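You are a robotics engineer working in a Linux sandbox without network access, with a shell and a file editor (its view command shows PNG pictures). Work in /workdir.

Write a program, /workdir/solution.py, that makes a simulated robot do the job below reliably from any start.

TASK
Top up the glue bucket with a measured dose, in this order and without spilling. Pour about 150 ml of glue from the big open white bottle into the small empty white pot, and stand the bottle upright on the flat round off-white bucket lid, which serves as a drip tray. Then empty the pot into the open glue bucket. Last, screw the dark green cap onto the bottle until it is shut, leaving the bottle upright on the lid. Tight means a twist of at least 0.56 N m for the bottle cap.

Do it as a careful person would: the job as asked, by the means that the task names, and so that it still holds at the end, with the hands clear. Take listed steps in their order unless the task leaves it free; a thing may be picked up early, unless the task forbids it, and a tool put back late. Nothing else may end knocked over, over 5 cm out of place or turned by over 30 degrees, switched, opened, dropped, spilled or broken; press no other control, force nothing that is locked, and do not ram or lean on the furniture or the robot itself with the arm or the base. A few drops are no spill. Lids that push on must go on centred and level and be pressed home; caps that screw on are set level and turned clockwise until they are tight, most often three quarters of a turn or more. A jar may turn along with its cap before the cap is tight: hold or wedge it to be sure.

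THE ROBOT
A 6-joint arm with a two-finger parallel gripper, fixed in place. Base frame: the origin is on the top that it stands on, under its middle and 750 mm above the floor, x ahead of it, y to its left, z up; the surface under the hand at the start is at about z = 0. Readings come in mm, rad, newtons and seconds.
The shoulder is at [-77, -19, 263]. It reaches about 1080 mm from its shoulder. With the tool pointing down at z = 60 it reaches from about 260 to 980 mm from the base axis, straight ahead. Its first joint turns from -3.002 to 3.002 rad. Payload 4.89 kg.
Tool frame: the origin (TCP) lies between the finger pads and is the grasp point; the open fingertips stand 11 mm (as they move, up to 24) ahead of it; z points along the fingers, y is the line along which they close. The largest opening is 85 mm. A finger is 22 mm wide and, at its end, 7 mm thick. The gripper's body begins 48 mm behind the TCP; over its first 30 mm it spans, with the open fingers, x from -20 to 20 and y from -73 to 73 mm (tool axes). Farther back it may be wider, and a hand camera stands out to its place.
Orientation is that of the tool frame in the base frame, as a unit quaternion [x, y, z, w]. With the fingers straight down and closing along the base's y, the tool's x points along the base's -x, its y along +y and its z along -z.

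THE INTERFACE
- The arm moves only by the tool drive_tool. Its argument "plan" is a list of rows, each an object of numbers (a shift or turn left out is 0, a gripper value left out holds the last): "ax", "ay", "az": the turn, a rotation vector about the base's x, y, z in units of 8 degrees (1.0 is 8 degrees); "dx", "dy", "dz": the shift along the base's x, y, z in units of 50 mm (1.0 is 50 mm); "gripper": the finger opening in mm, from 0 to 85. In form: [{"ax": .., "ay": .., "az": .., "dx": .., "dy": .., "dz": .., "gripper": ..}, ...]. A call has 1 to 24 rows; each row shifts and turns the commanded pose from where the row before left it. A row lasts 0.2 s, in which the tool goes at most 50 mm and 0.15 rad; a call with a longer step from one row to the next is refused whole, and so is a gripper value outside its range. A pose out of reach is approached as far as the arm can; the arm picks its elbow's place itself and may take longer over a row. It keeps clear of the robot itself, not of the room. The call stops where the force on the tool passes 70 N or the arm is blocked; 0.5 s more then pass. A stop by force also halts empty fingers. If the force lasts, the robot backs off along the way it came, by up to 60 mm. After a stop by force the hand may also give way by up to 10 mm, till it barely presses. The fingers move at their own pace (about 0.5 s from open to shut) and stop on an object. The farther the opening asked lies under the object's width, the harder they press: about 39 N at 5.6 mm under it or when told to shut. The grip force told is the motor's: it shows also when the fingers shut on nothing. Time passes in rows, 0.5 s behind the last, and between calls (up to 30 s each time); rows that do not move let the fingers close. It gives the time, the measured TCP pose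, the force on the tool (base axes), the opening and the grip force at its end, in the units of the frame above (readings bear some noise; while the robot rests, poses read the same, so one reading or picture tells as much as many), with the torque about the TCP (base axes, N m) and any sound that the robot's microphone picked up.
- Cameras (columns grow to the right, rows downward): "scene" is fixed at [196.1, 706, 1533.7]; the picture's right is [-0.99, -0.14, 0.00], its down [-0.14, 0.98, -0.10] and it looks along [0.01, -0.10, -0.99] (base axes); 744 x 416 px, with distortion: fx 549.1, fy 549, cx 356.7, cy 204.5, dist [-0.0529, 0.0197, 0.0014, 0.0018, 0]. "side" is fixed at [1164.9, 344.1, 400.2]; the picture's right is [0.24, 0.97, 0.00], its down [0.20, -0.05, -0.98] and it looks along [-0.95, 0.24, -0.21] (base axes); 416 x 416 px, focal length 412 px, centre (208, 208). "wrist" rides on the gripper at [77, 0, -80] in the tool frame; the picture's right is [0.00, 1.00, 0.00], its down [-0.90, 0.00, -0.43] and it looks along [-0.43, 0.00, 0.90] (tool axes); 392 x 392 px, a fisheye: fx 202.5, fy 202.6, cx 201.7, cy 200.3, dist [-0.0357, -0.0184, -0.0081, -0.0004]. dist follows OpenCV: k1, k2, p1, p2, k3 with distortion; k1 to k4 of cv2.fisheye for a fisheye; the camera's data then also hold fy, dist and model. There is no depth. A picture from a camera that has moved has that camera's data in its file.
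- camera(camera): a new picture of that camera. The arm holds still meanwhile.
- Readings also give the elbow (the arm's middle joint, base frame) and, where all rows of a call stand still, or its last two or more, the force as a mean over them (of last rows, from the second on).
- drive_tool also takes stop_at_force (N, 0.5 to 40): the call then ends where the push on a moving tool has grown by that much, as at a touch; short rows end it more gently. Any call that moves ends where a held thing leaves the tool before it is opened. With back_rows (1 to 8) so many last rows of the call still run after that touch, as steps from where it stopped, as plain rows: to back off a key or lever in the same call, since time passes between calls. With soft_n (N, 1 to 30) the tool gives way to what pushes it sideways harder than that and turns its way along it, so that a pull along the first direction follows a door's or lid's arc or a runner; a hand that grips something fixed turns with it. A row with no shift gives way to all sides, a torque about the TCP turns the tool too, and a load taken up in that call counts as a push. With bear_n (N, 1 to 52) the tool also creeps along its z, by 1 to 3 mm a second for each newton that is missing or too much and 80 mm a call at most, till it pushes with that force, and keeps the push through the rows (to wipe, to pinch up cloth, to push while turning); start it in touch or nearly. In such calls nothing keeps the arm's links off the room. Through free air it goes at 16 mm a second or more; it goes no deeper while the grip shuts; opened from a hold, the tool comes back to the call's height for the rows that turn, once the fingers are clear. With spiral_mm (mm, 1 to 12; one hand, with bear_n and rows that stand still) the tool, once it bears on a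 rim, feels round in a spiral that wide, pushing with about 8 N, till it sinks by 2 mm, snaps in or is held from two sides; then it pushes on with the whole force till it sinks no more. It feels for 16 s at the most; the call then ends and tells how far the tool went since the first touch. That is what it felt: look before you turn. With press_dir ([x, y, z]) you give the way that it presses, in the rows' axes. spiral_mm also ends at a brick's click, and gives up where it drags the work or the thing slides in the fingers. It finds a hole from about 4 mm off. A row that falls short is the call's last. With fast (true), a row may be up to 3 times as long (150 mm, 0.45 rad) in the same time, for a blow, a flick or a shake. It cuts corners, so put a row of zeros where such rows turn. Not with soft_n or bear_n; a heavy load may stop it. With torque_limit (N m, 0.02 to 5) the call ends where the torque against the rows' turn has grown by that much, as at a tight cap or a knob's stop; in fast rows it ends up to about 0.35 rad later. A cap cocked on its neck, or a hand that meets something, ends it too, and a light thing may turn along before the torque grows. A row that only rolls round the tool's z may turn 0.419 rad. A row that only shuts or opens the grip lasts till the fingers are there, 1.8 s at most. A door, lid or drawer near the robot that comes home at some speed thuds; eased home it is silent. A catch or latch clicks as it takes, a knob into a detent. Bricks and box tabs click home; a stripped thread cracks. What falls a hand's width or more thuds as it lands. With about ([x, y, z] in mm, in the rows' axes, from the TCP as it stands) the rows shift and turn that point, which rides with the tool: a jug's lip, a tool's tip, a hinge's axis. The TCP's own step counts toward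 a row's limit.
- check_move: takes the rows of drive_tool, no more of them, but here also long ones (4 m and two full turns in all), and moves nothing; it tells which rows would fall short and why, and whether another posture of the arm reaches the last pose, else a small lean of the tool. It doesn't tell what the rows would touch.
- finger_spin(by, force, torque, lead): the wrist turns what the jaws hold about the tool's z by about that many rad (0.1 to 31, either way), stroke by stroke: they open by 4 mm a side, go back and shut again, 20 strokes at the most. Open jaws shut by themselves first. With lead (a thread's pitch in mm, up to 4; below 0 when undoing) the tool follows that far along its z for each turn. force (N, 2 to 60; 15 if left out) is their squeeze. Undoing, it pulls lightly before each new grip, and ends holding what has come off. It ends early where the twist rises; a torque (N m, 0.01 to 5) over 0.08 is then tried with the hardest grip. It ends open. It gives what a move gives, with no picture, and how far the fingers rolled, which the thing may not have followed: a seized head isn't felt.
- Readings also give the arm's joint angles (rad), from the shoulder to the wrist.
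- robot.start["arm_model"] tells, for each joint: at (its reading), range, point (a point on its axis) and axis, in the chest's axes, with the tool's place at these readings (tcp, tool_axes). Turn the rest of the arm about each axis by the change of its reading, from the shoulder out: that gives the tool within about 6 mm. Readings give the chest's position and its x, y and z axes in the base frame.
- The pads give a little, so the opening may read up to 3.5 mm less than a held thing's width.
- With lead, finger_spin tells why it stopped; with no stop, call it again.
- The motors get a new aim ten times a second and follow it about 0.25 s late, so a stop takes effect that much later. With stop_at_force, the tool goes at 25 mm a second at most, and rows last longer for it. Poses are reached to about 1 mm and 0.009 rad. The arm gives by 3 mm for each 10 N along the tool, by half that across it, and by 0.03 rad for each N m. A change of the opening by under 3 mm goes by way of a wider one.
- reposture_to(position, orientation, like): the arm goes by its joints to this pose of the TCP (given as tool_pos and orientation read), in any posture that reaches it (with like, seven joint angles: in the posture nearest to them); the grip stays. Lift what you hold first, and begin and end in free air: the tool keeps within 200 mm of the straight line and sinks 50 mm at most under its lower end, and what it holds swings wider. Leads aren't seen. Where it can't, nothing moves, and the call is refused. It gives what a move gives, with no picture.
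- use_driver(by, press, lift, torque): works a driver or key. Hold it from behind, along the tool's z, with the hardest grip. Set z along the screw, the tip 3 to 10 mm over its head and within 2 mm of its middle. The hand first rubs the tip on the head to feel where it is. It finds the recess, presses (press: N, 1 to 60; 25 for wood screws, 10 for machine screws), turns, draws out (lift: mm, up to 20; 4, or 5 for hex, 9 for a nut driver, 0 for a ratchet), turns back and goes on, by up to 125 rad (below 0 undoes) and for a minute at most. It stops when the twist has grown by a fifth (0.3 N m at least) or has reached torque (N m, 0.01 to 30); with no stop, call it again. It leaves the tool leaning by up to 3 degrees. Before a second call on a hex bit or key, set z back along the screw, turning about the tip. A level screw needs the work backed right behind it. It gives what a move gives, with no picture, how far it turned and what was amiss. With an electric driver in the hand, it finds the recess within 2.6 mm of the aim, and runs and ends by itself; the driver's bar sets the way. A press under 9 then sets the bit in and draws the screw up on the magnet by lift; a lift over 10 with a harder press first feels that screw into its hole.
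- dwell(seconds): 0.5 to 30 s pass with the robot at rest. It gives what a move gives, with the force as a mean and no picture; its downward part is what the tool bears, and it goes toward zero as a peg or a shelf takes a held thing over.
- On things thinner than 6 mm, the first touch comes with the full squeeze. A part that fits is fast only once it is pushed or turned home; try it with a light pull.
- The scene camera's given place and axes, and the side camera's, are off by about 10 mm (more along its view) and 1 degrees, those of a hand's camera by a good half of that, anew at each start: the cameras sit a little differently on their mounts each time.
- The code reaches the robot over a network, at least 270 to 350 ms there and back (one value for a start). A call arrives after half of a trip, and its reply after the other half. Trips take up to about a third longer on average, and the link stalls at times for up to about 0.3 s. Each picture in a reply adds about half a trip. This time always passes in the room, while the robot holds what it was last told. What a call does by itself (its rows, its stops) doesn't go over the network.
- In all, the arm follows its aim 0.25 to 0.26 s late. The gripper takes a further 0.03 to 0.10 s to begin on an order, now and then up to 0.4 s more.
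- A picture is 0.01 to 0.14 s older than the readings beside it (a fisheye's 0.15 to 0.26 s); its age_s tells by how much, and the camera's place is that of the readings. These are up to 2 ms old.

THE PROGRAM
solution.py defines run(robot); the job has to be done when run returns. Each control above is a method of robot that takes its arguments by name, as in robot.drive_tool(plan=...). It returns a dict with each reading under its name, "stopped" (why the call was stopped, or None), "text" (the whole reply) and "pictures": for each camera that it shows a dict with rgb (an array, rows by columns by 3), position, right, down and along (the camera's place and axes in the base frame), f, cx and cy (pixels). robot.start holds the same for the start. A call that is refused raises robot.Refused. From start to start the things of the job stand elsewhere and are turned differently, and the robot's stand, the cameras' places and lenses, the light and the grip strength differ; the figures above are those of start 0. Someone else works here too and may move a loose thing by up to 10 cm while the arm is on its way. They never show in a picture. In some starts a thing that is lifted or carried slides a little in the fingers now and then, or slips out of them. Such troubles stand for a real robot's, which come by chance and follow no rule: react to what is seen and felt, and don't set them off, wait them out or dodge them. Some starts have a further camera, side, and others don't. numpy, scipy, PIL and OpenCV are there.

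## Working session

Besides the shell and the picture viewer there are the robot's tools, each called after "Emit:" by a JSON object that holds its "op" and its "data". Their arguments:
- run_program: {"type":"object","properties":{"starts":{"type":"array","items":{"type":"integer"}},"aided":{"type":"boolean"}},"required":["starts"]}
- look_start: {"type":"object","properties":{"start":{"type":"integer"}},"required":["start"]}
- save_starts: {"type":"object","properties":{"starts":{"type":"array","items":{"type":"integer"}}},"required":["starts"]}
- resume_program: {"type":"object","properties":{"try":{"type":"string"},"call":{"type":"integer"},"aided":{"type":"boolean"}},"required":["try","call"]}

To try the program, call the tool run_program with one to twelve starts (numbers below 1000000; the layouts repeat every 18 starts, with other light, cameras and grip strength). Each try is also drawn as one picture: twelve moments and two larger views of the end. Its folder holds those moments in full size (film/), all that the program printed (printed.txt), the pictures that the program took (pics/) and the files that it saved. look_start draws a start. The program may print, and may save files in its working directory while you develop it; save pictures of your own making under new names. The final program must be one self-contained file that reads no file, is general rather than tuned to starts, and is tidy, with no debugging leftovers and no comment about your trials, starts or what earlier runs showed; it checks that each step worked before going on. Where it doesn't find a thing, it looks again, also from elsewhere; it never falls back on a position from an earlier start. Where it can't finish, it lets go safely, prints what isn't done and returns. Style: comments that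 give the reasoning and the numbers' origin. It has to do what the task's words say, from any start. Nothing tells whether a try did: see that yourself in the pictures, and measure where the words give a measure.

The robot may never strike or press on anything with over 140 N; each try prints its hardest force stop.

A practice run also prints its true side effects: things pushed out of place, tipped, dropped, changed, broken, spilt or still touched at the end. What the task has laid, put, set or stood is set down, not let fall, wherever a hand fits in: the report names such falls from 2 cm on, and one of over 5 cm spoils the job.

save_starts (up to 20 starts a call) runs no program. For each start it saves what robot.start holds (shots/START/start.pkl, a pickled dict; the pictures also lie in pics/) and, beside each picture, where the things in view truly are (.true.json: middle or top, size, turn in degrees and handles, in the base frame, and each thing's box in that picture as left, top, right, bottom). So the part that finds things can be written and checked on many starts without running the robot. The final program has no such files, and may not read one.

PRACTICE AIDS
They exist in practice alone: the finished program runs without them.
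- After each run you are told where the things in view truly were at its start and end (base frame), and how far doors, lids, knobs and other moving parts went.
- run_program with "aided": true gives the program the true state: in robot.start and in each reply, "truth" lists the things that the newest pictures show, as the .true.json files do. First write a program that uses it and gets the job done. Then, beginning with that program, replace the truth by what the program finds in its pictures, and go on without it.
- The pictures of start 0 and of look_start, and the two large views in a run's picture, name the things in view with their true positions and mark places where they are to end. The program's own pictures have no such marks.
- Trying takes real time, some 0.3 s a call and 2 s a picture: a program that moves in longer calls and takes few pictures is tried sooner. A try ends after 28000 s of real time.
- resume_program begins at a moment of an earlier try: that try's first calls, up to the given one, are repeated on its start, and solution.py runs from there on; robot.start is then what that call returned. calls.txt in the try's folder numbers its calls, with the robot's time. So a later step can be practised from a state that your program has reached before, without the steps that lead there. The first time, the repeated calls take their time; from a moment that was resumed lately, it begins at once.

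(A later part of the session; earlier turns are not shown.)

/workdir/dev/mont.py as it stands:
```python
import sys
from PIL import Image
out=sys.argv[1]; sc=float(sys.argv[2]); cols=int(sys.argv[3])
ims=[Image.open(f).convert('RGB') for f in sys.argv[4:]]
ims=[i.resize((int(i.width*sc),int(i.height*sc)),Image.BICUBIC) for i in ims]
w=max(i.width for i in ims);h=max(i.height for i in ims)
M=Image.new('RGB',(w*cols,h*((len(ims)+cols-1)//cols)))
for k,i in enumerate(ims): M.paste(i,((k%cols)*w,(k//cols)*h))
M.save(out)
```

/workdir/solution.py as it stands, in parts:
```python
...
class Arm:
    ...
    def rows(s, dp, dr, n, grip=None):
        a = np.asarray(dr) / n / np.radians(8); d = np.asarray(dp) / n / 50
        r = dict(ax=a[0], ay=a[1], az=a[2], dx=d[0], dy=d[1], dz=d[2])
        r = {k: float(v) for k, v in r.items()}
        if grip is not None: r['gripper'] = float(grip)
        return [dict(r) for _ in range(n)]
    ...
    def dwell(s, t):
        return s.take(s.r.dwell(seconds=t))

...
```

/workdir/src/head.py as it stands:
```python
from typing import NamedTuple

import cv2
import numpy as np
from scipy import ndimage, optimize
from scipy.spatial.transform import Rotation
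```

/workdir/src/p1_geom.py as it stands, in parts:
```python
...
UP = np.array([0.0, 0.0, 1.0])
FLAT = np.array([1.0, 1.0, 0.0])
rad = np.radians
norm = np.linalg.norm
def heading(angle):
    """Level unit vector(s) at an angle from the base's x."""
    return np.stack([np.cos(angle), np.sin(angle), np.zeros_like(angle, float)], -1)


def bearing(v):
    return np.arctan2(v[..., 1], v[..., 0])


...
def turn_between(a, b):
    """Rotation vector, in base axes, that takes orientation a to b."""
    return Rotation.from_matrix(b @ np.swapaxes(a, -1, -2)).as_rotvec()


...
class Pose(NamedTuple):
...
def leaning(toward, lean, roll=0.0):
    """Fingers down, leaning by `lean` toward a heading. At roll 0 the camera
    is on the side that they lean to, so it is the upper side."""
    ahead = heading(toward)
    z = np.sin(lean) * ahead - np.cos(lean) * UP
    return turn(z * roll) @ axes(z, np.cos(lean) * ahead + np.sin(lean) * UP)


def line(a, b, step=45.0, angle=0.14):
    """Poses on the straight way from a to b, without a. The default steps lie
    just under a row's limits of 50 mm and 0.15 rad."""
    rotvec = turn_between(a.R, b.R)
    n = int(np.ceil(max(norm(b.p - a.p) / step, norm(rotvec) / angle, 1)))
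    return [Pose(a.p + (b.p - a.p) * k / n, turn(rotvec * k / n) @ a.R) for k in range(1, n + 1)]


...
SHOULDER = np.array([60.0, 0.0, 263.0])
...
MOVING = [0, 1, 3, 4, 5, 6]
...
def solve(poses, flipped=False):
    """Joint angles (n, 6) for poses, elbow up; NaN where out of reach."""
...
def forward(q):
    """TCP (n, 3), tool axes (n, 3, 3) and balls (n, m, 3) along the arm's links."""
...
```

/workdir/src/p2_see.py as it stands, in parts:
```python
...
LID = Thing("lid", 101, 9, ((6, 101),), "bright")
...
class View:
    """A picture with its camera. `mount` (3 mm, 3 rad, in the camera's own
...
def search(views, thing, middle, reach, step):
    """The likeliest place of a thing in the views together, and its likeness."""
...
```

```bash
cd /workdir/src && cat > p4_arm.py <<'E'
# --------------------------------------------------------------------- arm

class Trouble(Exception):
    """A step did not work; it may be tried again from a safe state."""


class Arm:
    """The robot's controls in terms of poses. Rows count from the commanded
    pose, which `aim` follows."""

    def __init__(self, robot):
        self.robot = robot
        self.read(robot.start)
        self.aim = self.pose

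    def read(self, reply):
        self.pose = Pose(np.array(reply["tool_pos"], float), Rotation.from_quat(reply["orientation"]).as_matrix())
        self.q = np.array(reply["joint angles"])[MOVING]
        self.width = reply["grip_width"]
        self.force = np.array(reply.get("mean force", reply["force"]))
        self.torque = np.array(reply["ft_torque"])

    def attempt(self, poses, opening=None, **options):
        """One row for each pose. Gives why the arm stopped early, or None."""
        for first in range(0, len(poses), 24):
            plan = []
            for pose in poses[first:first + 24]:
                step = np.append(turn_between(self.aim.R, pose.R) / rad(8), (pose.p - self.aim.p) / 50)
                plan.append(dict(zip(("ax", "ay", "az", "dx", "dy", "dz"), step.round(6).tolist())))
                self.aim = pose
            if opening is not None:
                plan[0]["gripper"] = float(opening)
            reply = self.robot.drive_tool(plan=plan, **options)
            self.read(reply)
            if reply["stopped"] or "bear_n" in options:
                self.aim = self.pose
            if reply["stopped"]:
                return reply["stopped"]
        return None

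    def follow(self, poses, opening=None, **options):
        stopped = self.attempt(poses, opening, **options)
        if stopped:
            raise Trouble(stopped)

    def go(self, pose, step=45.0, opening=None):
        self.follow(line(self.aim, pose, step), opening)

    def touch(self, pose, force, step=5.0):
        """Go toward a pose until something pushes back. Tells whether it did."""
        stopped = self.attempt(line(self.aim, pose, step), stop_at_force=force)
        if stopped and "as much as was asked" not in stopped:
            raise Trouble(stopped)
        return bool(stopped)

    def grip(self, opening):
        self.attempt([self.aim], opening)

    def rest(self, seconds):
        self.read(self.robot.dwell(seconds=seconds))

    def picture(self, camera):
        return self.robot.camera(camera=camera)["pictures"][camera]


def joint_path(corners):
    """Joint angles along straight lines between corners, close enough for rows."""
    path = []
    for a, b in zip(corners, corners[1:]):
        count = 8
        for _ in range(3):
            q = np.linspace(a, b, count + 1)
            p, R, _ = forward(q)
            longest = max(norm(np.diff(p, axis=0), axis=1).max() / 45,
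                          norm(turn_between(R[:-1], R[1:]), axis=1).max() / 0.135)
            count = max(int(np.ceil(count * longest)), 1)
        path.append(np.linspace(a, b, count + 1)[1:])
    return np.vstack(path)
E
cat > x1.py <<'E'
def run(robot):
    arm = Arm(robot)
    v = View(robot.start["pictures"]["scene"])
    lid, _ = search([v], LID, SHOULDER, 1100, 3.0)
    az = bearing(lid - SHOULDER)
    def to(q):
        p, R, _ = forward(joint_path([arm.q, q])); arm.follow([Pose(a, b) for a, b in zip(p, R)])
    q = solve([Pose(SHOULDER * FLAT + 600 * heading(az) + 540 * UP, leaning(az, 0.0))])[0]
    for q6 in (-2.36, -0.79, 0.79, 2.36):
        q[5] = q6; to(q); arm.picture('wrist')
    arm.picture('scene')
    q = solve([Pose(SHOULDER * FLAT + 640 * heading(az) + 330 * UP, leaning(az, 0.0))])[0]
    for q6 in (2.36, 0.79, -0.79, -2.36):
        q[5] = q6; to(q); arm.picture('wrist')
    arm.picture('scene')
    print(arm.q, arm.pose.p, arm.aim.p)
E
cat head.py p1_geom.py p2_see.py p4_arm.py x1.py > ../solution.py
```

```text
(no output)
```

Emit:
{"op": "run_program", "data": {"starts": [0,1,2,4,5,7,9,10,12,13,14,16]}}

```text
start 0: the program ran to its end; ended at 32 s after 19 calls; force stops 0; side effects: none; picture: runs/028_start0/film.png
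truly, at the start (base frame, mm): glue refill bottle middle [284.0, 853.0, 119.0], turned 54.0 degrees; glue pot middle [618.0, 678.0, 45.0], turned -1.0 degrees; bucket lid middle [288.0, 659.0, 5.0], turned -175.0 degrees; glue bucket middle [319.0, 323.0, 95.0], turned -172.0 degrees
truly, at the end (base frame, mm): glue refill bottle middle [284.0, 853.0, 119.0], turned 54.0 degrees; glue pot middle [618.0, 678.0, 45.0], turned -1.0 degrees; bucket lid middle [288.0, 659.0, 5.0], turned -175.0 degrees; glue bucket middle [319.0, 323.0, 95.0], turned -172.0 degrees; foil scrap middle [296.0, 485.0, 3.0], turned -180.0 degrees; paper scrap middle [133.0, 531.0, 2.0], turned -180.0 degrees; empty sachet middle [184.0, 448.0, 4.0], its own corners [[220.0, 462.0, 0.0], [180.0, 487.0, 3.0], [156.0, 440.0, 1.0], [189.0, 409.0, 0.0]], 95% lying open; bucket handle middle [372.0, 330.0, 94.0], turned to -135.0 degrees (shut -135.0, open 135.0); empty sachet middle [452.0, 482.0, 5.0], its own corners [[430.0, 501.0, 0.0], [422.0, 476.0, 1.0], [471.0, 458.0, 4.0], [481.0, 492.0, 0.0]], 76% lying open; wrapper scrap middle [435.0, 414.0, 3.0], turned 180.0 degrees; bottle cap middle [50.0, 830.0, 8.0], turned -180.0 degrees
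truly, parts that move: bucket handle turns from -135 (shut) to 135 (open) degrees: -135 at the start, -135 to -135 on the way, -135 at the end
[ 1.023  0.347  1.459  1.805  1.571 -2.361] [271.6 603.3 329.1] [272.41997542 603.71993014 330.        ]

start 1: the program ran to its end; ended at 32 s after 18 calls; force stops 0; side effects: none; picture: runs/028_start1/film.png
truly, at the start (base frame, mm): glue refill bottle middle [697.0, -521.0, 119.0], turned 40.0 degrees; glue pot middle [342.0, -411.0, 45.0], turned -152.0 degrees; bucket lid middle [495.0, -240.0, 5.0], turned -45.0 degrees; glue bucket middle [713.0, -38.0, 95.0], turned -37.0 degrees
truly, at the end (base frame, mm): glue refill bottle middle [697.0, -521.0, 119.0], turned 40.0 degrees; glue pot middle [342.0, -411.0, 45.0], turned -152.0 degrees; bucket lid middle [495.0, -240.0, 5.0], turned -45.0 degrees; glue bucket middle [713.0, -38.0, 95.0], turned -37.0 degrees; paper scrap middle [698.0, -317.0, 2.0], turned -45.0 degrees; empty sachet middle [720.0, -222.0, 4.0], its own corners [[684.0, -206.0, 0.0], [695.0, -252.0, 3.0], [746.0, -236.0, 1.0], [744.0, -190.0, 0.0]], 95% lying open; foil scrap middle [615.0, -169.0, 3.0], turned -45.0 degrees; bucket handle middle [670.0, -6.0, 94.0], turned to -135.0 degrees (shut -135.0, open 135.0); empty sachet middle [506.0, -57.0, 5.0], its own corners [[509.0, -85.0, 0.0], [532.0, -73.0, 1.0], [510.0, -26.0, 4.0], [479.0, -43.0, 0.0]], 76% lying open; skew-cut two-ply offcut middle [918.0, -187.0, 30.0], turned -153.0 degrees; bottle cap middle [545.0, -587.0, 8.0], turned -45.0 degrees
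truly, parts that move: bucket handle turns from -135 (shut) to 135 (open) degrees: -135 at the start, -135 to -135 on the way, -135 at the end
[-0.675  0.349  1.45   1.799  1.573 -2.361] [ 632.8 -288.3  330.6] [ 631.64275737 -287.79256061  330.        ]

start 2: the program ran to its end; ended at 33 s after 19 calls; force stops 0; side effects: none; picture: runs/028_start2/film.png
truly, at the start (base frame, mm): glue refill bottle middle [137.0, 880.0, 119.0], turned 99.0 degrees; glue pot middle [390.0, 830.0, 45.0], turned -63.0 degrees; bucket lid middle [280.0, 620.0, 5.0], turned -180.0 degrees; glue bucket middle [269.0, 323.0, 95.0], turned -172.0 degrees; honeycomb pad middle [399.0, 75.0, 314.0], turned -80.0 degrees; honeycomb pad middle [261.0, 93.0, 314.0], turned -83.0 degrees; honeycomb pad middle [404.0, 77.0, 284.0], turned -80.0 degrees; honeycomb pad middle [262.0, 96.0, 284.0], turned -84.0 degrees; honeycomb pad middle [405.0, 77.0, 254.0], turned -80.0 degrees; honeycomb pad middle [260.0, 93.0, 254.0], turned -82.0 degrees; honeycomb pad middle [403.0, 73.0, 224.0], turned -79.0 degrees; honeycomb pad middle [257.0, 94.0, 224.0], turned -83.0 degrees; honeycomb pad middle [408.0, 69.0, 194.0], turned -80.0 degrees; honeycomb pad middle [256.0, 96.0, 194.0], turned -83.0 degrees; honeycomb pad middle [405.0, 75.0, 164.0], turned -80.0 degrees; honeycomb pad middle [457.0, -111.0, 344.0], turned -81.0 degrees
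truly, at the end (base frame, mm): glue refill bottle middle [137.0, 880.0, 119.0], turned 99.0 degrees; glue pot middle [390.0, 830.0, 45.0], turned -63.0 degrees; bucket lid middle [280.0, 620.0, 5.0], turned -180.0 degrees; glue bucket middle [269.0, 323.0, 95.0], turned -172.0 degrees; foil scrap middle [246.0, 485.0, 3.0], turned -180.0 degrees; bucket handle middle [322.0, 330.0, 94.0], turned to -135.0 degrees (shut -135.0, open 135.0); empty sachet middle [402.0, 482.0, 5.0], its own corners [[380.0, 501.0, 0.0], [372.0, 476.0, 1.0], [421.0, 458.0, 4.0], [431.0, 492.0, 0.0]], 76% lying open; paper scrap middle [83.0, 531.0, 2.0], turned -180.0 degrees; empty sachet middle [134.0, 448.0, 4.0], its own corners [[170.0, 462.0, 0.0], [130.0, 487.0, 3.0], [106.0, 440.0, 1.0], [139.0, 409.0, 0.0]], 95% lying open; wrapper scrap middle [385.0, 414.0, 3.0], turned 180.0 degrees; foam strip middle [494.0, 426.0, 14.0]
truly, parts that move: bucket handle turns from -135 (shut) to 135 (open) degrees: -135 at the start, -135 to -135 on the way, -135 at the end
[ 1.04   0.351  1.454  1.801  1.569 -2.356] [261.4 608.3 329.1] [261.54580249 607.43665472 330.        ]

start 4: the program ran to its end; ended at 33 s after 19 calls; force stops 0; side effects: none; picture: runs/028_start4/film.png
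truly, at the start (base frame, mm): glue refill bottle middle [223.0, 821.0, 119.0], turned -10.0 degrees; glue pot middle [485.0, 673.0, 45.0], turned -151.0 degrees; bucket lid middle [280.0, 620.0, 5.0], turned 180.0 degrees; glue bucket middle [269.0, 323.0, 95.0], turned -172.0 degrees; honeycomb pad middle [261.0, 93.0, 314.0], turned -83.0 degrees; honeycomb pad middle [262.0, 96.0, 284.0], turned -84.0 degrees; bucket handle middle [322.0, 330.0, 94.0], turned to -135.0 degrees (shut -135.0, open 135.0); honeycomb pad middle [399.0, 75.0, 314.0], turned -80.0 degrees; honeycomb pad middle [260.0, 93.0, 254.0], turned -82.0 degrees; honeycomb pad middle [404.0, 77.0, 284.0], turned -80.0 degrees; honeycomb pad middle [257.0, 94.0, 224.0], turned -83.0 degrees; honeycomb pad middle [405.0, 77.0, 254.0], turned -80.0 degrees; honeycomb pad middle [256.0, 96.0, 194.0], turned -83.0 degrees; honeycomb pad middle [403.0, 73.0, 224.0], turned -79.0 degrees
truly, at the end (base frame, mm): glue refill bottle middle [223.0, 821.0, 119.0], turned -10.0 degrees; glue pot middle [485.0, 673.0, 45.0], turned -151.0 degrees; bucket lid middle [280.0, 620.0, 5.0], turned 180.0 degrees; glue bucket middle [269.0, 323.0, 95.0], turned -172.0 degrees; foil scrap middle [246.0, 485.0, 3.0], turned 180.0 degrees; bucket handle middle [322.0, 330.0, 94.0], turned to -135.0 degrees (shut -135.0, open 135.0); empty sachet middle [402.0, 482.0, 5.0], its own corners [[380.0, 501.0, 0.0], [373.0, 475.0, 1.0], [421.0, 458.0, 4.0], [431.0, 491.0, 0.0]], 76% lying open; paper scrap middle [218.0, 458.0, 2.0], turned 180.0 degrees; wrapper scrap middle [386.0, 414.0, 3.0], turned 180.0 degrees; empty sachet middle [134.0, 448.0, 4.0], its own corners [[170.0, 462.0, 0.0], [130.0, 487.0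, 3.0], [106.0, 440.0, 1.0], [139.0, 409.0, 0.0]], 95% lying open; foam strip middle [494.0, 426.0, 14.0]; paper scrap middle [83.0, 531.0, 2.0], turned 180.0 degrees
truly, parts that move: bucket handle turns from -135 (shut) to 135 (open) degrees: -135 at the start, -135 to -135 on the way, -135 at the end
[ 0.965  0.349  1.454  1.806  1.573 -2.361] [307.2 592.1 330. ] [307.58404883 590.17127918 330.        ]

start 5: the program ran to its end; ended at 34 s after 19 calls; force stops 0; side effects: none; picture: runs/028_start5/film.png
truly, at the start (base frame, mm): glue refill bottle middle [35.0, 656.0, 119.0], turned -174.0 degrees; glue pot middle [544.0, 859.0, 45.0], turned -49.0 degrees; bucket lid middle [215.0, 853.0, 5.0], turned -95.0 degrees; glue bucket middle [269.0, 323.0, 95.0], turned -172.0 degrees; honeycomb pad middle [399.0, 75.0, 314.0], turned -80.0 degrees; honeycomb pad middle [404.0, 77.0, 284.0], turned -80.0 degrees; honeycomb pad middle [405.0, 77.0, 254.0], turned -80.0 degrees; honeycomb pad middle [261.0, 93.0, 314.0], turned -83.0 degrees; honeycomb pad middle [403.0, 73.0, 224.0], turned -79.0 degrees; honeycomb pad middle [262.0, 96.0, 284.0], turned -84.0 degrees; honeycomb pad middle [408.0, 69.0, 194.0], turned -80.0 degrees; honeycomb pad middle [260.0, 93.0, 254.0], turned -82.0 degrees; honeycomb pad middle [405.0, 75.0, 164.0], turned -80.0 degrees; honeycomb pad middle [257.0, 94.0, 224.0], turned -83.0 degrees; honeycomb pad middle [457.0, -111.0, 344.0], turned -81.0 degrees; honeycomb pad middle [256.0, 96.0, 194.0], turned -83.0 degrees
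truly, at the end (base frame, mm): glue refill bottle middle [35.0, 656.0, 119.0], turned -174.0 degrees; glue pot middle [544.0, 859.0, 45.0], turned -49.0 degrees; bucket lid middle [215.0, 853.0, 5.0], turned -95.0 degrees; glue bucket middle [269.0, 323.0, 95.0], turned -172.0 degrees; paper scrap middle [83.0, 531.0, 2.0], turned 180.0 degrees; foil scrap middle [246.0, 485.0, 3.0], turned 180.0 degrees; empty sachet middle [134.0, 448.0, 4.0], its own corners [[170.0, 462.0, 0.0], [130.0, 487.0, 3.0], [106.0, 440.0, 1.0], [139.0, 409.0, 0.0]], 95% lying open; bucket handle middle [322.0, 330.0, 94.0], turned to -135.0 degrees (shut -135.0, open 135.0); bottle cap middle [0.0, 830.0, 8.0], turned 180.0 degrees; empty sachet middle [402.0, 482.0, 5.0], its own corners [[380.0, 501.0, 0.0], [373.0, 475.0, 1.0], [421.0, 458.0, 4.0], [431.0, 491.0, 0.0]], 76% lying open; wrapper scrap middle [386.0, 414.0, 3.0], turned 180.0 degrees
truly, parts that move: bucket handle turns from -135 (shut) to 135 (open) degrees: -135 at the start, -135 to -135 on the way, -135 at the end
[ 1.168  0.347  1.459  1.806  1.569 -2.365] [182.2 628.5 329.4] [181.74921676 628.31292221 330.        ]

start 7: the program ran to its end; ended at 33 s after 19 calls; force stops 0; side effects: none; picture: runs/028_start7/film.png
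truly, at the start (base frame, mm): glue refill bottle middle [103.0, 824.0, 119.0], turned 173.0 degrees; glue pot middle [553.0, 797.0, 45.0], turned -97.0 degrees; bucket lid middle [291.0, 562.0, 5.0], turned 0.0 degrees; glue bucket middle [269.0, 273.0, 95.0], turned -172.0 degrees
truly, at the end (base frame, mm): glue refill bottle middle [103.0, 824.0, 119.0], turned 173.0 degrees; glue pot middle [553.0, 797.0, 45.0], turned -97.0 degrees; bucket lid middle [291.0, 562.0, 5.0], turned 0.0 degrees; glue bucket middle [269.0, 273.0, 95.0], turned -172.0 degrees; foil scrap middle [246.0, 435.0, 3.0], turned -180.0 degrees; empty sachet middle [402.0, 432.0, 5.0], its own corners [[380.0, 451.0, 0.0], [372.0, 426.0, 1.0], [421.0, 408.0, 4.0], [431.0, 442.0, 0.0]], 76% lying open; bucket handle middle [322.0, 280.0, 94.0], turned to -135.0 degrees (shut -135.0, open 135.0); wrapper scrap middle [385.0, 364.0, 3.0], turned 180.0 degrees; paper scrap middle [83.0, 481.0, 2.0], turned -180.0 degrees; empty sachet middle [134.0, 398.0, 4.0], its own corners [[170.0, 412.0, 0.0], [130.0, 437.0, 3.0], [106.0, 390.0, 1.0], [139.0, 359.0, 0.0]], 95% lying open; foam strip middle [494.0, 376.0, 14.0]
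truly, parts that move: bucket handle turns from -135 (shut) to 135 (open) degrees: -135 at the start, -135 to -135 on the way, -135 at the end
[ 0.965  0.347  1.456  1.801  1.571 -2.365] [306.1 590.5 330.4] [306.58610302 590.58893809 330.        ]

start 9: the program ran to its end; ended at 33 s after 19 calls; force stops 0; side effects: none; picture: runs/028_start9/film.png
truly, at the start (base frame, mm): glue refill bottle middle [277.0, 831.0, 119.0], turned -148.0 degrees; glue pot middle [550.0, 737.0, 45.0], turned 47.0 degrees; bucket lid middle [280.0, 620.0, 5.0], turned 180.0 degrees; glue bucket middle [269.0, 323.0, 95.0], turned -172.0 degrees
truly, at the end (base frame, mm): glue refill bottle middle [277.0, 831.0, 119.0], turned -148.0 degrees; glue pot middle [550.0, 737.0, 45.0], turned 47.0 degrees; bucket lid middle [280.0, 620.0, 5.0], turned 180.0 degrees; glue bucket middle [269.0, 323.0, 95.0], turned -172.0 degrees; foil scrap middle [246.0, 485.0, 3.0], turned 180.0 degrees; bucket handle middle [322.0, 330.0, 94.0], turned to -135.0 degrees (shut -135.0, open 135.0); empty sachet middle [402.0, 482.0, 5.0], its own corners [[380.0, 501.0, 0.0], [373.0, 475.0, 1.0], [421.0, 458.0, 4.0], [431.0, 491.0, 0.0]], 76% lying open; wrapper scrap middle [386.0, 414.0, 3.0], turned 180.0 degrees; empty sachet middle [134.0, 448.0, 4.0], its own corners [[170.0, 462.0, 0.0], [130.0, 487.0, 3.0], [106.0, 440.0, 1.0], [139.0, 409.0, 0.0]], 95% lying open; paper scrap middle [83.0, 531.0, 2.0], turned 180.0 degrees; foam strip middle [494.0, 426.0, 14.0]
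truly, parts that move: bucket handle turns from -135 (shut) to 135 (open) degrees: -135 at the start, -135 to -135 on the way, -135 at the end
[ 0.998  0.346  1.457  1.803  1.566 -2.36 ] [284.8 598.9 330. ] [285.66990987 598.89322235 330.        ]

start 10: the program ran to its end; ended at 34 s after 19 calls; force stops 0; side effects: none; picture: runs/028_start10/film.png
truly, at the start (base frame, mm): glue refill bottle middle [161.0, 820.0, 119.0], turned -13.0 degrees; glue pot middle [540.0, 861.0, 45.0], turned 85.0 degrees; bucket lid middle [330.0, 620.0, 5.0], turned 180.0 degrees; glue bucket middle [319.0, 323.0, 95.0], turned -172.0 degrees; honeycomb pad middle [311.0, 93.0, 314.0], turned -83.0 degrees; honeycomb pad middle [449.0, 75.0, 314.0], turned -80.0 degrees; honeycomb pad middle [312.0, 96.0, 284.0], turned -84.0 degrees; honeycomb pad middle [454.0, 77.0, 284.0], turned -80.0 degrees; honeycomb pad middle [310.0, 93.0, 254.0], turned -82.0 degrees; honeycomb pad middle [455.0, 77.0, 254.0], turned -80.0 degrees; honeycomb pad middle [307.0, 94.0, 224.0], turned -83.0 degrees; honeycomb pad middle [453.0, 73.0, 224.0], turned -79.0 degrees; honeycomb pad middle [306.0, 96.0, 194.0], turned -83.0 degrees; honeycomb pad middle [458.0, 69.0, 194.0], turned -80.0 degrees; honeycomb pad middle [306.0, 99.0, 164.0], turned -84.0 degrees; honeycomb pad middle [507.0, -111.0, 344.0], turned -81.0 degrees
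truly, at the end (base frame, mm): glue refill bottle middle [161.0, 820.0, 119.0], turned -13.0 degrees; glue pot middle [540.0, 861.0, 45.0], turned 85.0 degrees; bucket lid middle [330.0, 620.0, 5.0], turned 180.0 degrees; glue bucket middle [319.0, 323.0, 95.0], turned -172.0 degrees; foil scrap middle [296.0, 485.0, 3.0], turned 180.0 degrees; bucket handle middle [372.0, 330.0, 94.0], turned to -135.0 degrees (shut -135.0, open 135.0); empty sachet middle [452.0, 482.0, 5.0], its own corners [[430.0, 501.0, 0.0], [423.0, 475.0, 1.0], [471.0, 458.0, 4.0], [481.0, 491.0, 0.0]], 76% lying open; wrapper scrap middle [436.0, 414.0, 3.0], turned 180.0 degrees; empty sachet middle [184.0, 448.0, 4.0], its own corners [[220.0, 462.0, 0.0], [180.0, 487.0, 3.0], [156.0, 440.0, 1.0], [189.0, 409.0, 0.0]], 95% lying open; paper scrap middle [133.0, 531.0, 2.0], turned 180.0 degrees; foam strip middle [544.0, 426.0, 14.0]
truly, parts that move: bucket handle turns from -135 (shut) to 135 (open) degrees: -135 at the start, -135 to -135 on the way, -135 at the end
[ 0.916  0.347  1.456  1.805  1.569 -2.367] [334.8 578.7 330.2] [332.90830829 578.89641152 330.        ]

start 12: the program ran to its end; ended at 33 s after 19 calls; force stops 0; side effects: none; picture: runs/028_start12/film.png
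truly, at the start (base frame, mm): glue refill bottle middle [285.0, 874.0, 119.0], turned -144.0 degrees; glue pot middle [696.0, 762.0, 45.0], turned 168.0 degrees; bucket lid middle [330.0, 620.0, 5.0], turned 180.0 degrees; glue bucket middle [319.0, 323.0, 95.0], turned -172.0 degrees; honeycomb pad middle [311.0, 93.0, 314.0], turned -83.0 degrees; honeycomb pad middle [312.0, 96.0, 284.0], turned -84.0 degrees; honeycomb pad middle [449.0, 75.0, 314.0], turned -80.0 degrees; honeycomb pad middle [310.0, 93.0, 254.0], turned -82.0 degrees; honeycomb pad middle [454.0, 77.0, 284.0], turned -80.0 degrees
truly, at the end (base frame, mm): glue refill bottle middle [285.0, 874.0, 119.0], turned -144.0 degrees; glue pot middle [696.0, 762.0, 45.0], turned 168.0 degrees; bucket lid middle [330.0, 620.0, 5.0], turned 180.0 degrees; glue bucket middle [319.0, 323.0, 95.0], turned -172.0 degrees; foil scrap middle [296.0, 485.0, 3.0], turned 180.0 degrees; bucket handle middle [372.0, 330.0, 94.0], turned to -135.0 degrees (shut -135.0, open 135.0); paper scrap middle [268.0, 458.0, 2.0], turned 180.0 degrees; empty sachet middle [452.0, 482.0, 5.0], its own corners [[430.0, 501.0, 0.0], [423.0, 475.0, 1.0], [471.0, 458.0, 4.0], [481.0, 491.0, 0.0]], 76% lying open; empty sachet middle [184.0, 448.0, 4.0], its own corners [[220.0, 462.0, 0.0], [180.0, 487.0, 3.0], [156.0, 440.0, 1.0], [189.0, 409.0, 0.0]], 95% lying open; paper scrap middle [133.0, 531.0, 2.0], turned 180.0 degrees; wrapper scrap middle [436.0, 414.0, 3.0], turned 180.0 degrees; foam strip middle [544.0, 426.0, 14.0]
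truly, parts that move: bucket handle turns from -135 (shut) to 135 (open) degrees: -135 at the start, -135 to -135 on the way, -135 at the end
[ 0.951  0.351  1.45   1.798  1.573 -2.361] [314.9 587.8 329.4] [314.2227237  587.34215476 330.        ]

start 13: the program ran to its end; ended at 32 s after 18 calls; force stops 0; side effects: none; picture: runs/028_start13/film.png
truly, at the start (base frame, mm): glue refill bottle middle [209.0, 824.0, 119.0], turned -132.0 degrees; glue pot middle [604.0, 793.0, 45.0], turned -31.0 degrees; bucket lid middle [398.0, 642.0, 5.0], turned -88.0 degrees; glue bucket middle [269.0, 323.0, 95.0], turned -172.0 degrees
truly, at the end (base frame, mm): glue refill bottle middle [209.0, 824.0, 119.0], turned -132.0 degrees; glue pot middle [604.0, 793.0, 45.0], turned -31.0 degrees; bucket lid middle [398.0, 642.0, 5.0], turned -88.0 degrees; glue bucket middle [269.0, 323.0, 95.0], turned -172.0 degrees; bucket handle middle [322.0, 330.0, 94.0], turned to -135.0 degrees (shut -135.0, open 135.0); empty sachet middle [402.0, 482.0, 5.0], its own corners [[380.0, 501.0, 0.0], [373.0, 475.0, 1.0], [421.0, 458.0, 4.0], [431.0, 491.0, 0.0]], 76% lying open; foil scrap middle [246.0, 485.0, 3.0], turned 180.0 degrees; wrapper scrap middle [386.0, 414.0, 3.0], turned 180.0 degrees; foam strip middle [494.0, 426.0, 14.0]; paper scrap middle [218.0, 458.0, 2.0], turned 180.0 degrees; empty sachet middle [134.0, 448.0, 4.0], its own corners [[170.0, 462.0, 0.0], [130.0, 487.0, 3.0], [106.0, 440.0, 1.0], [139.0, 409.0, 0.0]], 95% lying open; paper scrap middle [83.0, 531.0, 2.0], turned 180.0 degrees
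truly, parts that move: bucket handle turns from -135 (shut) to 135 (open) degrees: -135 at the start, -135 to -135 on the way, -135 at the end
[ 0.86   0.347  1.457  1.803  1.573 -2.367] [366.5 561.5 330.2] [365.33879226 562.46619627 330.        ]

start 14: the program ran to its end; ended at 34 s after 19 calls; force stops 0; side effects: none; picture: runs/028_start14/film.png
truly, at the start (base frame, mm): glue refill bottle middle [37.0, 650.0, 119.0], turned 162.0 degrees; glue pot middle [593.0, 655.0, 45.0], turned 19.0 degrees; bucket lid middle [238.0, 732.0, 5.0], turned -97.0 degrees; glue bucket middle [269.0, 273.0, 95.0], turned -172.0 degrees; honeycomb pad middle [399.0, 25.0, 314.0], turned -80.0 degrees; honeycomb pad middle [261.0, 43.0, 314.0], turned -83.0 degrees; honeycomb pad middle [404.0, 27.0, 284.0], turned -80.0 degrees; honeycomb pad middle [262.0, 46.0, 284.0], turned -84.0 degrees; honeycomb pad middle [405.0, 27.0, 254.0], turned -80.0 degrees; honeycomb pad middle [260.0, 43.0, 254.0], turned -82.0 degrees; honeycomb pad middle [403.0, 23.0, 224.0], turned -79.0 degrees; honeycomb pad middle [257.0, 44.0, 224.0], turned -83.0 degrees; honeycomb pad middle [256.0, 46.0, 194.0], turned -83.0 degrees; honeycomb pad middle [408.0, 19.0, 194.0], turned -80.0 degrees; bucket handle middle [322.0, 280.0, 94.0], turned to -135.0 degrees (shut -135.0, open 135.0); honeycomb pad middle [256.0, 49.0, 164.0], turned -84.0 degrees
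truly, at the end (base frame, mm): glue refill bottle middle [37.0, 650.0, 119.0], turned 162.0 degrees; glue pot middle [593.0, 655.0, 45.0], turned 19.0 degrees; bucket lid middle [238.0, 732.0, 5.0], turned -97.0 degrees; glue bucket middle [269.0, 273.0, 95.0], turned -172.0 degrees; foil scrap middle [246.0, 435.0, 3.0], turned 180.0 degrees; paper scrap middle [83.0, 481.0, 2.0], turned 180.0 degrees; paper scrap middle [218.0, 408.0, 2.0], turned 180.0 degrees; empty sachet middle [134.0, 398.0, 4.0], its own corners [[170.0, 412.0, 0.0], [130.0, 437.0, 3.0], [106.0, 390.0, 1.0], [139.0, 359.0, 0.0]], 95% lying open; bottle cap middle [0.0, 780.0, 8.0], turned 180.0 degrees; empty sachet middle [402.0, 432.0, 5.0], its own corners [[380.0, 451.0, 0.0], [373.0, 425.0, 1.0], [421.0, 408.0, 4.0], [431.0, 441.0, 0.0]], 76% lying open; bucket handle middle [322.0, 280.0, 94.0], turned to -135.0 degrees (shut -135.0, open 135.0); wrapper scrap middle [386.0, 364.0, 3.0], turned 180.0 degrees
truly, parts that move: bucket handle turns from -135 (shut) to 135 (open) degrees: -135 at the start, -135 to -135 on the way, -135 at the end
[ 1.117  0.349  1.454  1.799  1.571 -2.363] [213.9 621.2 329. ] [214.61638723 621.04248872 330.        ]

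start 16: the program ran to its end; ended at 32 s after 18 calls; force stops 0; side effects: none; picture: runs/028_start16/film.png
truly, at the start (base frame, mm): glue refill bottle middle [707.0, 140.0, 119.0], turned 18.0 degrees; glue pot middle [559.0, -57.0, 45.0], turned 105.0 degrees; bucket lid middle [520.0, 180.0, 5.0], turned 0.0 degrees; glue bucket middle [531.0, 477.0, 95.0], turned 8.0 degrees
truly, at the end (base frame, mm): glue refill bottle middle [707.0, 140.0, 119.0], turned 18.0 degrees; glue pot middle [559.0, -57.0, 45.0], turned 105.0 degrees; bucket lid middle [520.0, 180.0, 5.0], turned 0.0 degrees; glue bucket middle [531.0, 477.0, 95.0], turned 8.0 degrees; paper scrap middle [717.0, 269.0, 2.0], turned 0.0 degrees; empty sachet middle [666.0, 352.0, 4.0], its own corners [[630.0, 338.0, 0.0], [670.0, 313.0, 3.0], [694.0, 360.0, 1.0], [661.0, 391.0, 0.0]], 95% lying open; foil scrap middle [554.0, 315.0, 3.0], turned 0.0 degrees; bucket handle middle [478.0, 470.0, 94.0], turned to -135.0 degrees (shut -135.0, open 135.0); empty sachet middle [398.0, 318.0, 5.0], its own corners [[420.0, 299.0, 0.0], [428.0, 324.0, 1.0], [379.0, 342.0, 4.0], [369.0, 308.0, 0.0]], 76% lying open; skew-cut two-ply offcut middle [781.0, 517.0, 30.0], turned -108.0 degrees; wrapper scrap middle [415.0, 386.0, 3.0], turned 0.0 degrees; bottle cap middle [800.0, -30.0, 8.0], turned 0.0 degrees
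truly, parts that move: bucket handle turns from -135 (shut) to 135 (open) degrees: -135 at the start, -135 to -135 on the way, -135 at the end
[ 0.173  0.346  1.459  1.805  1.571 -2.365] [652.7 239.5 329.5] [653.69185148 239.01879735 330.        ]
```

```bash
cd /workdir; ls runs/028_start7/pics; cat runs/028_start7/pics/*01*.json | head -c 900; python dev/mont.py pics/m.png 1 4 $(ls runs/028_start7/pics/*wrist.png | tail -8) $(ls runs/028_start1/pics/*wrist.png | tail -8)
```

```text
000_scene.json
000_scene.png
000_side.json
000_side.png
000_wrist.json
000_wrist.png
004_wrist.json
004_wrist.png
006_wrist.json
006_wrist.png
009_wrist.json
009_wrist.png
011_wrist.json
011_wrist.png
012_scene.json
012_scene.png
014_wrist.json
014_wrist.png
017_wrist.json
017_wrist.png
019_wrist.json
019_wrist.png
022_wrist.json
022_wrist.png
023_scene.json
023_scene.png
{"position": [277.9, 630.1, 619.8], "right": [0.9869, 0.1616, -0.0005], "down": [0.1461, -0.8905, 0.4308], "along": [0.0692, -0.4253, -0.9024], "f": 202.5, "cx": 201.7, "cy": 200.3, "fy": 202.6, "dist": [-0.0357, -0.0184, -0.0081, -0.0004], "model": "fisheye", "age_s": 0.218}{"position": [176.4, 675.4, 1584.1], "right": [-0.6016, -0.7988, 0.0], "down": [-0.7938, 0.5978, -0.1119], "along": [0.0894, -0.0673, -0.9937], "f": 549.1, "cx": 356.7, "cy": 204.5, "fy": 549.0, "dist": [-0.0529, 0.0197, 0.0014, 0.0018, 0], "model": "radial", "age_s": 0.101}{"position": [290.5, 665.2, 406.9], "right": [0.9854, 0.17, -0.0002], "down": [0.1536, -0.8895, 0.4302], "along": [0.073, -0.424, -0.9028], "f": 202.5, "cx": 201.7, "cy": 200.3, "fy": 202.6, "dist": [-0.0357, -0.0184, -0.0081, -0.0004], "model": "fisheye", "age_s": 0.226}{"position": [230.0, 577.5, 410.7], "right": [-0.1699, 0.9854, 0.0026], "down
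```

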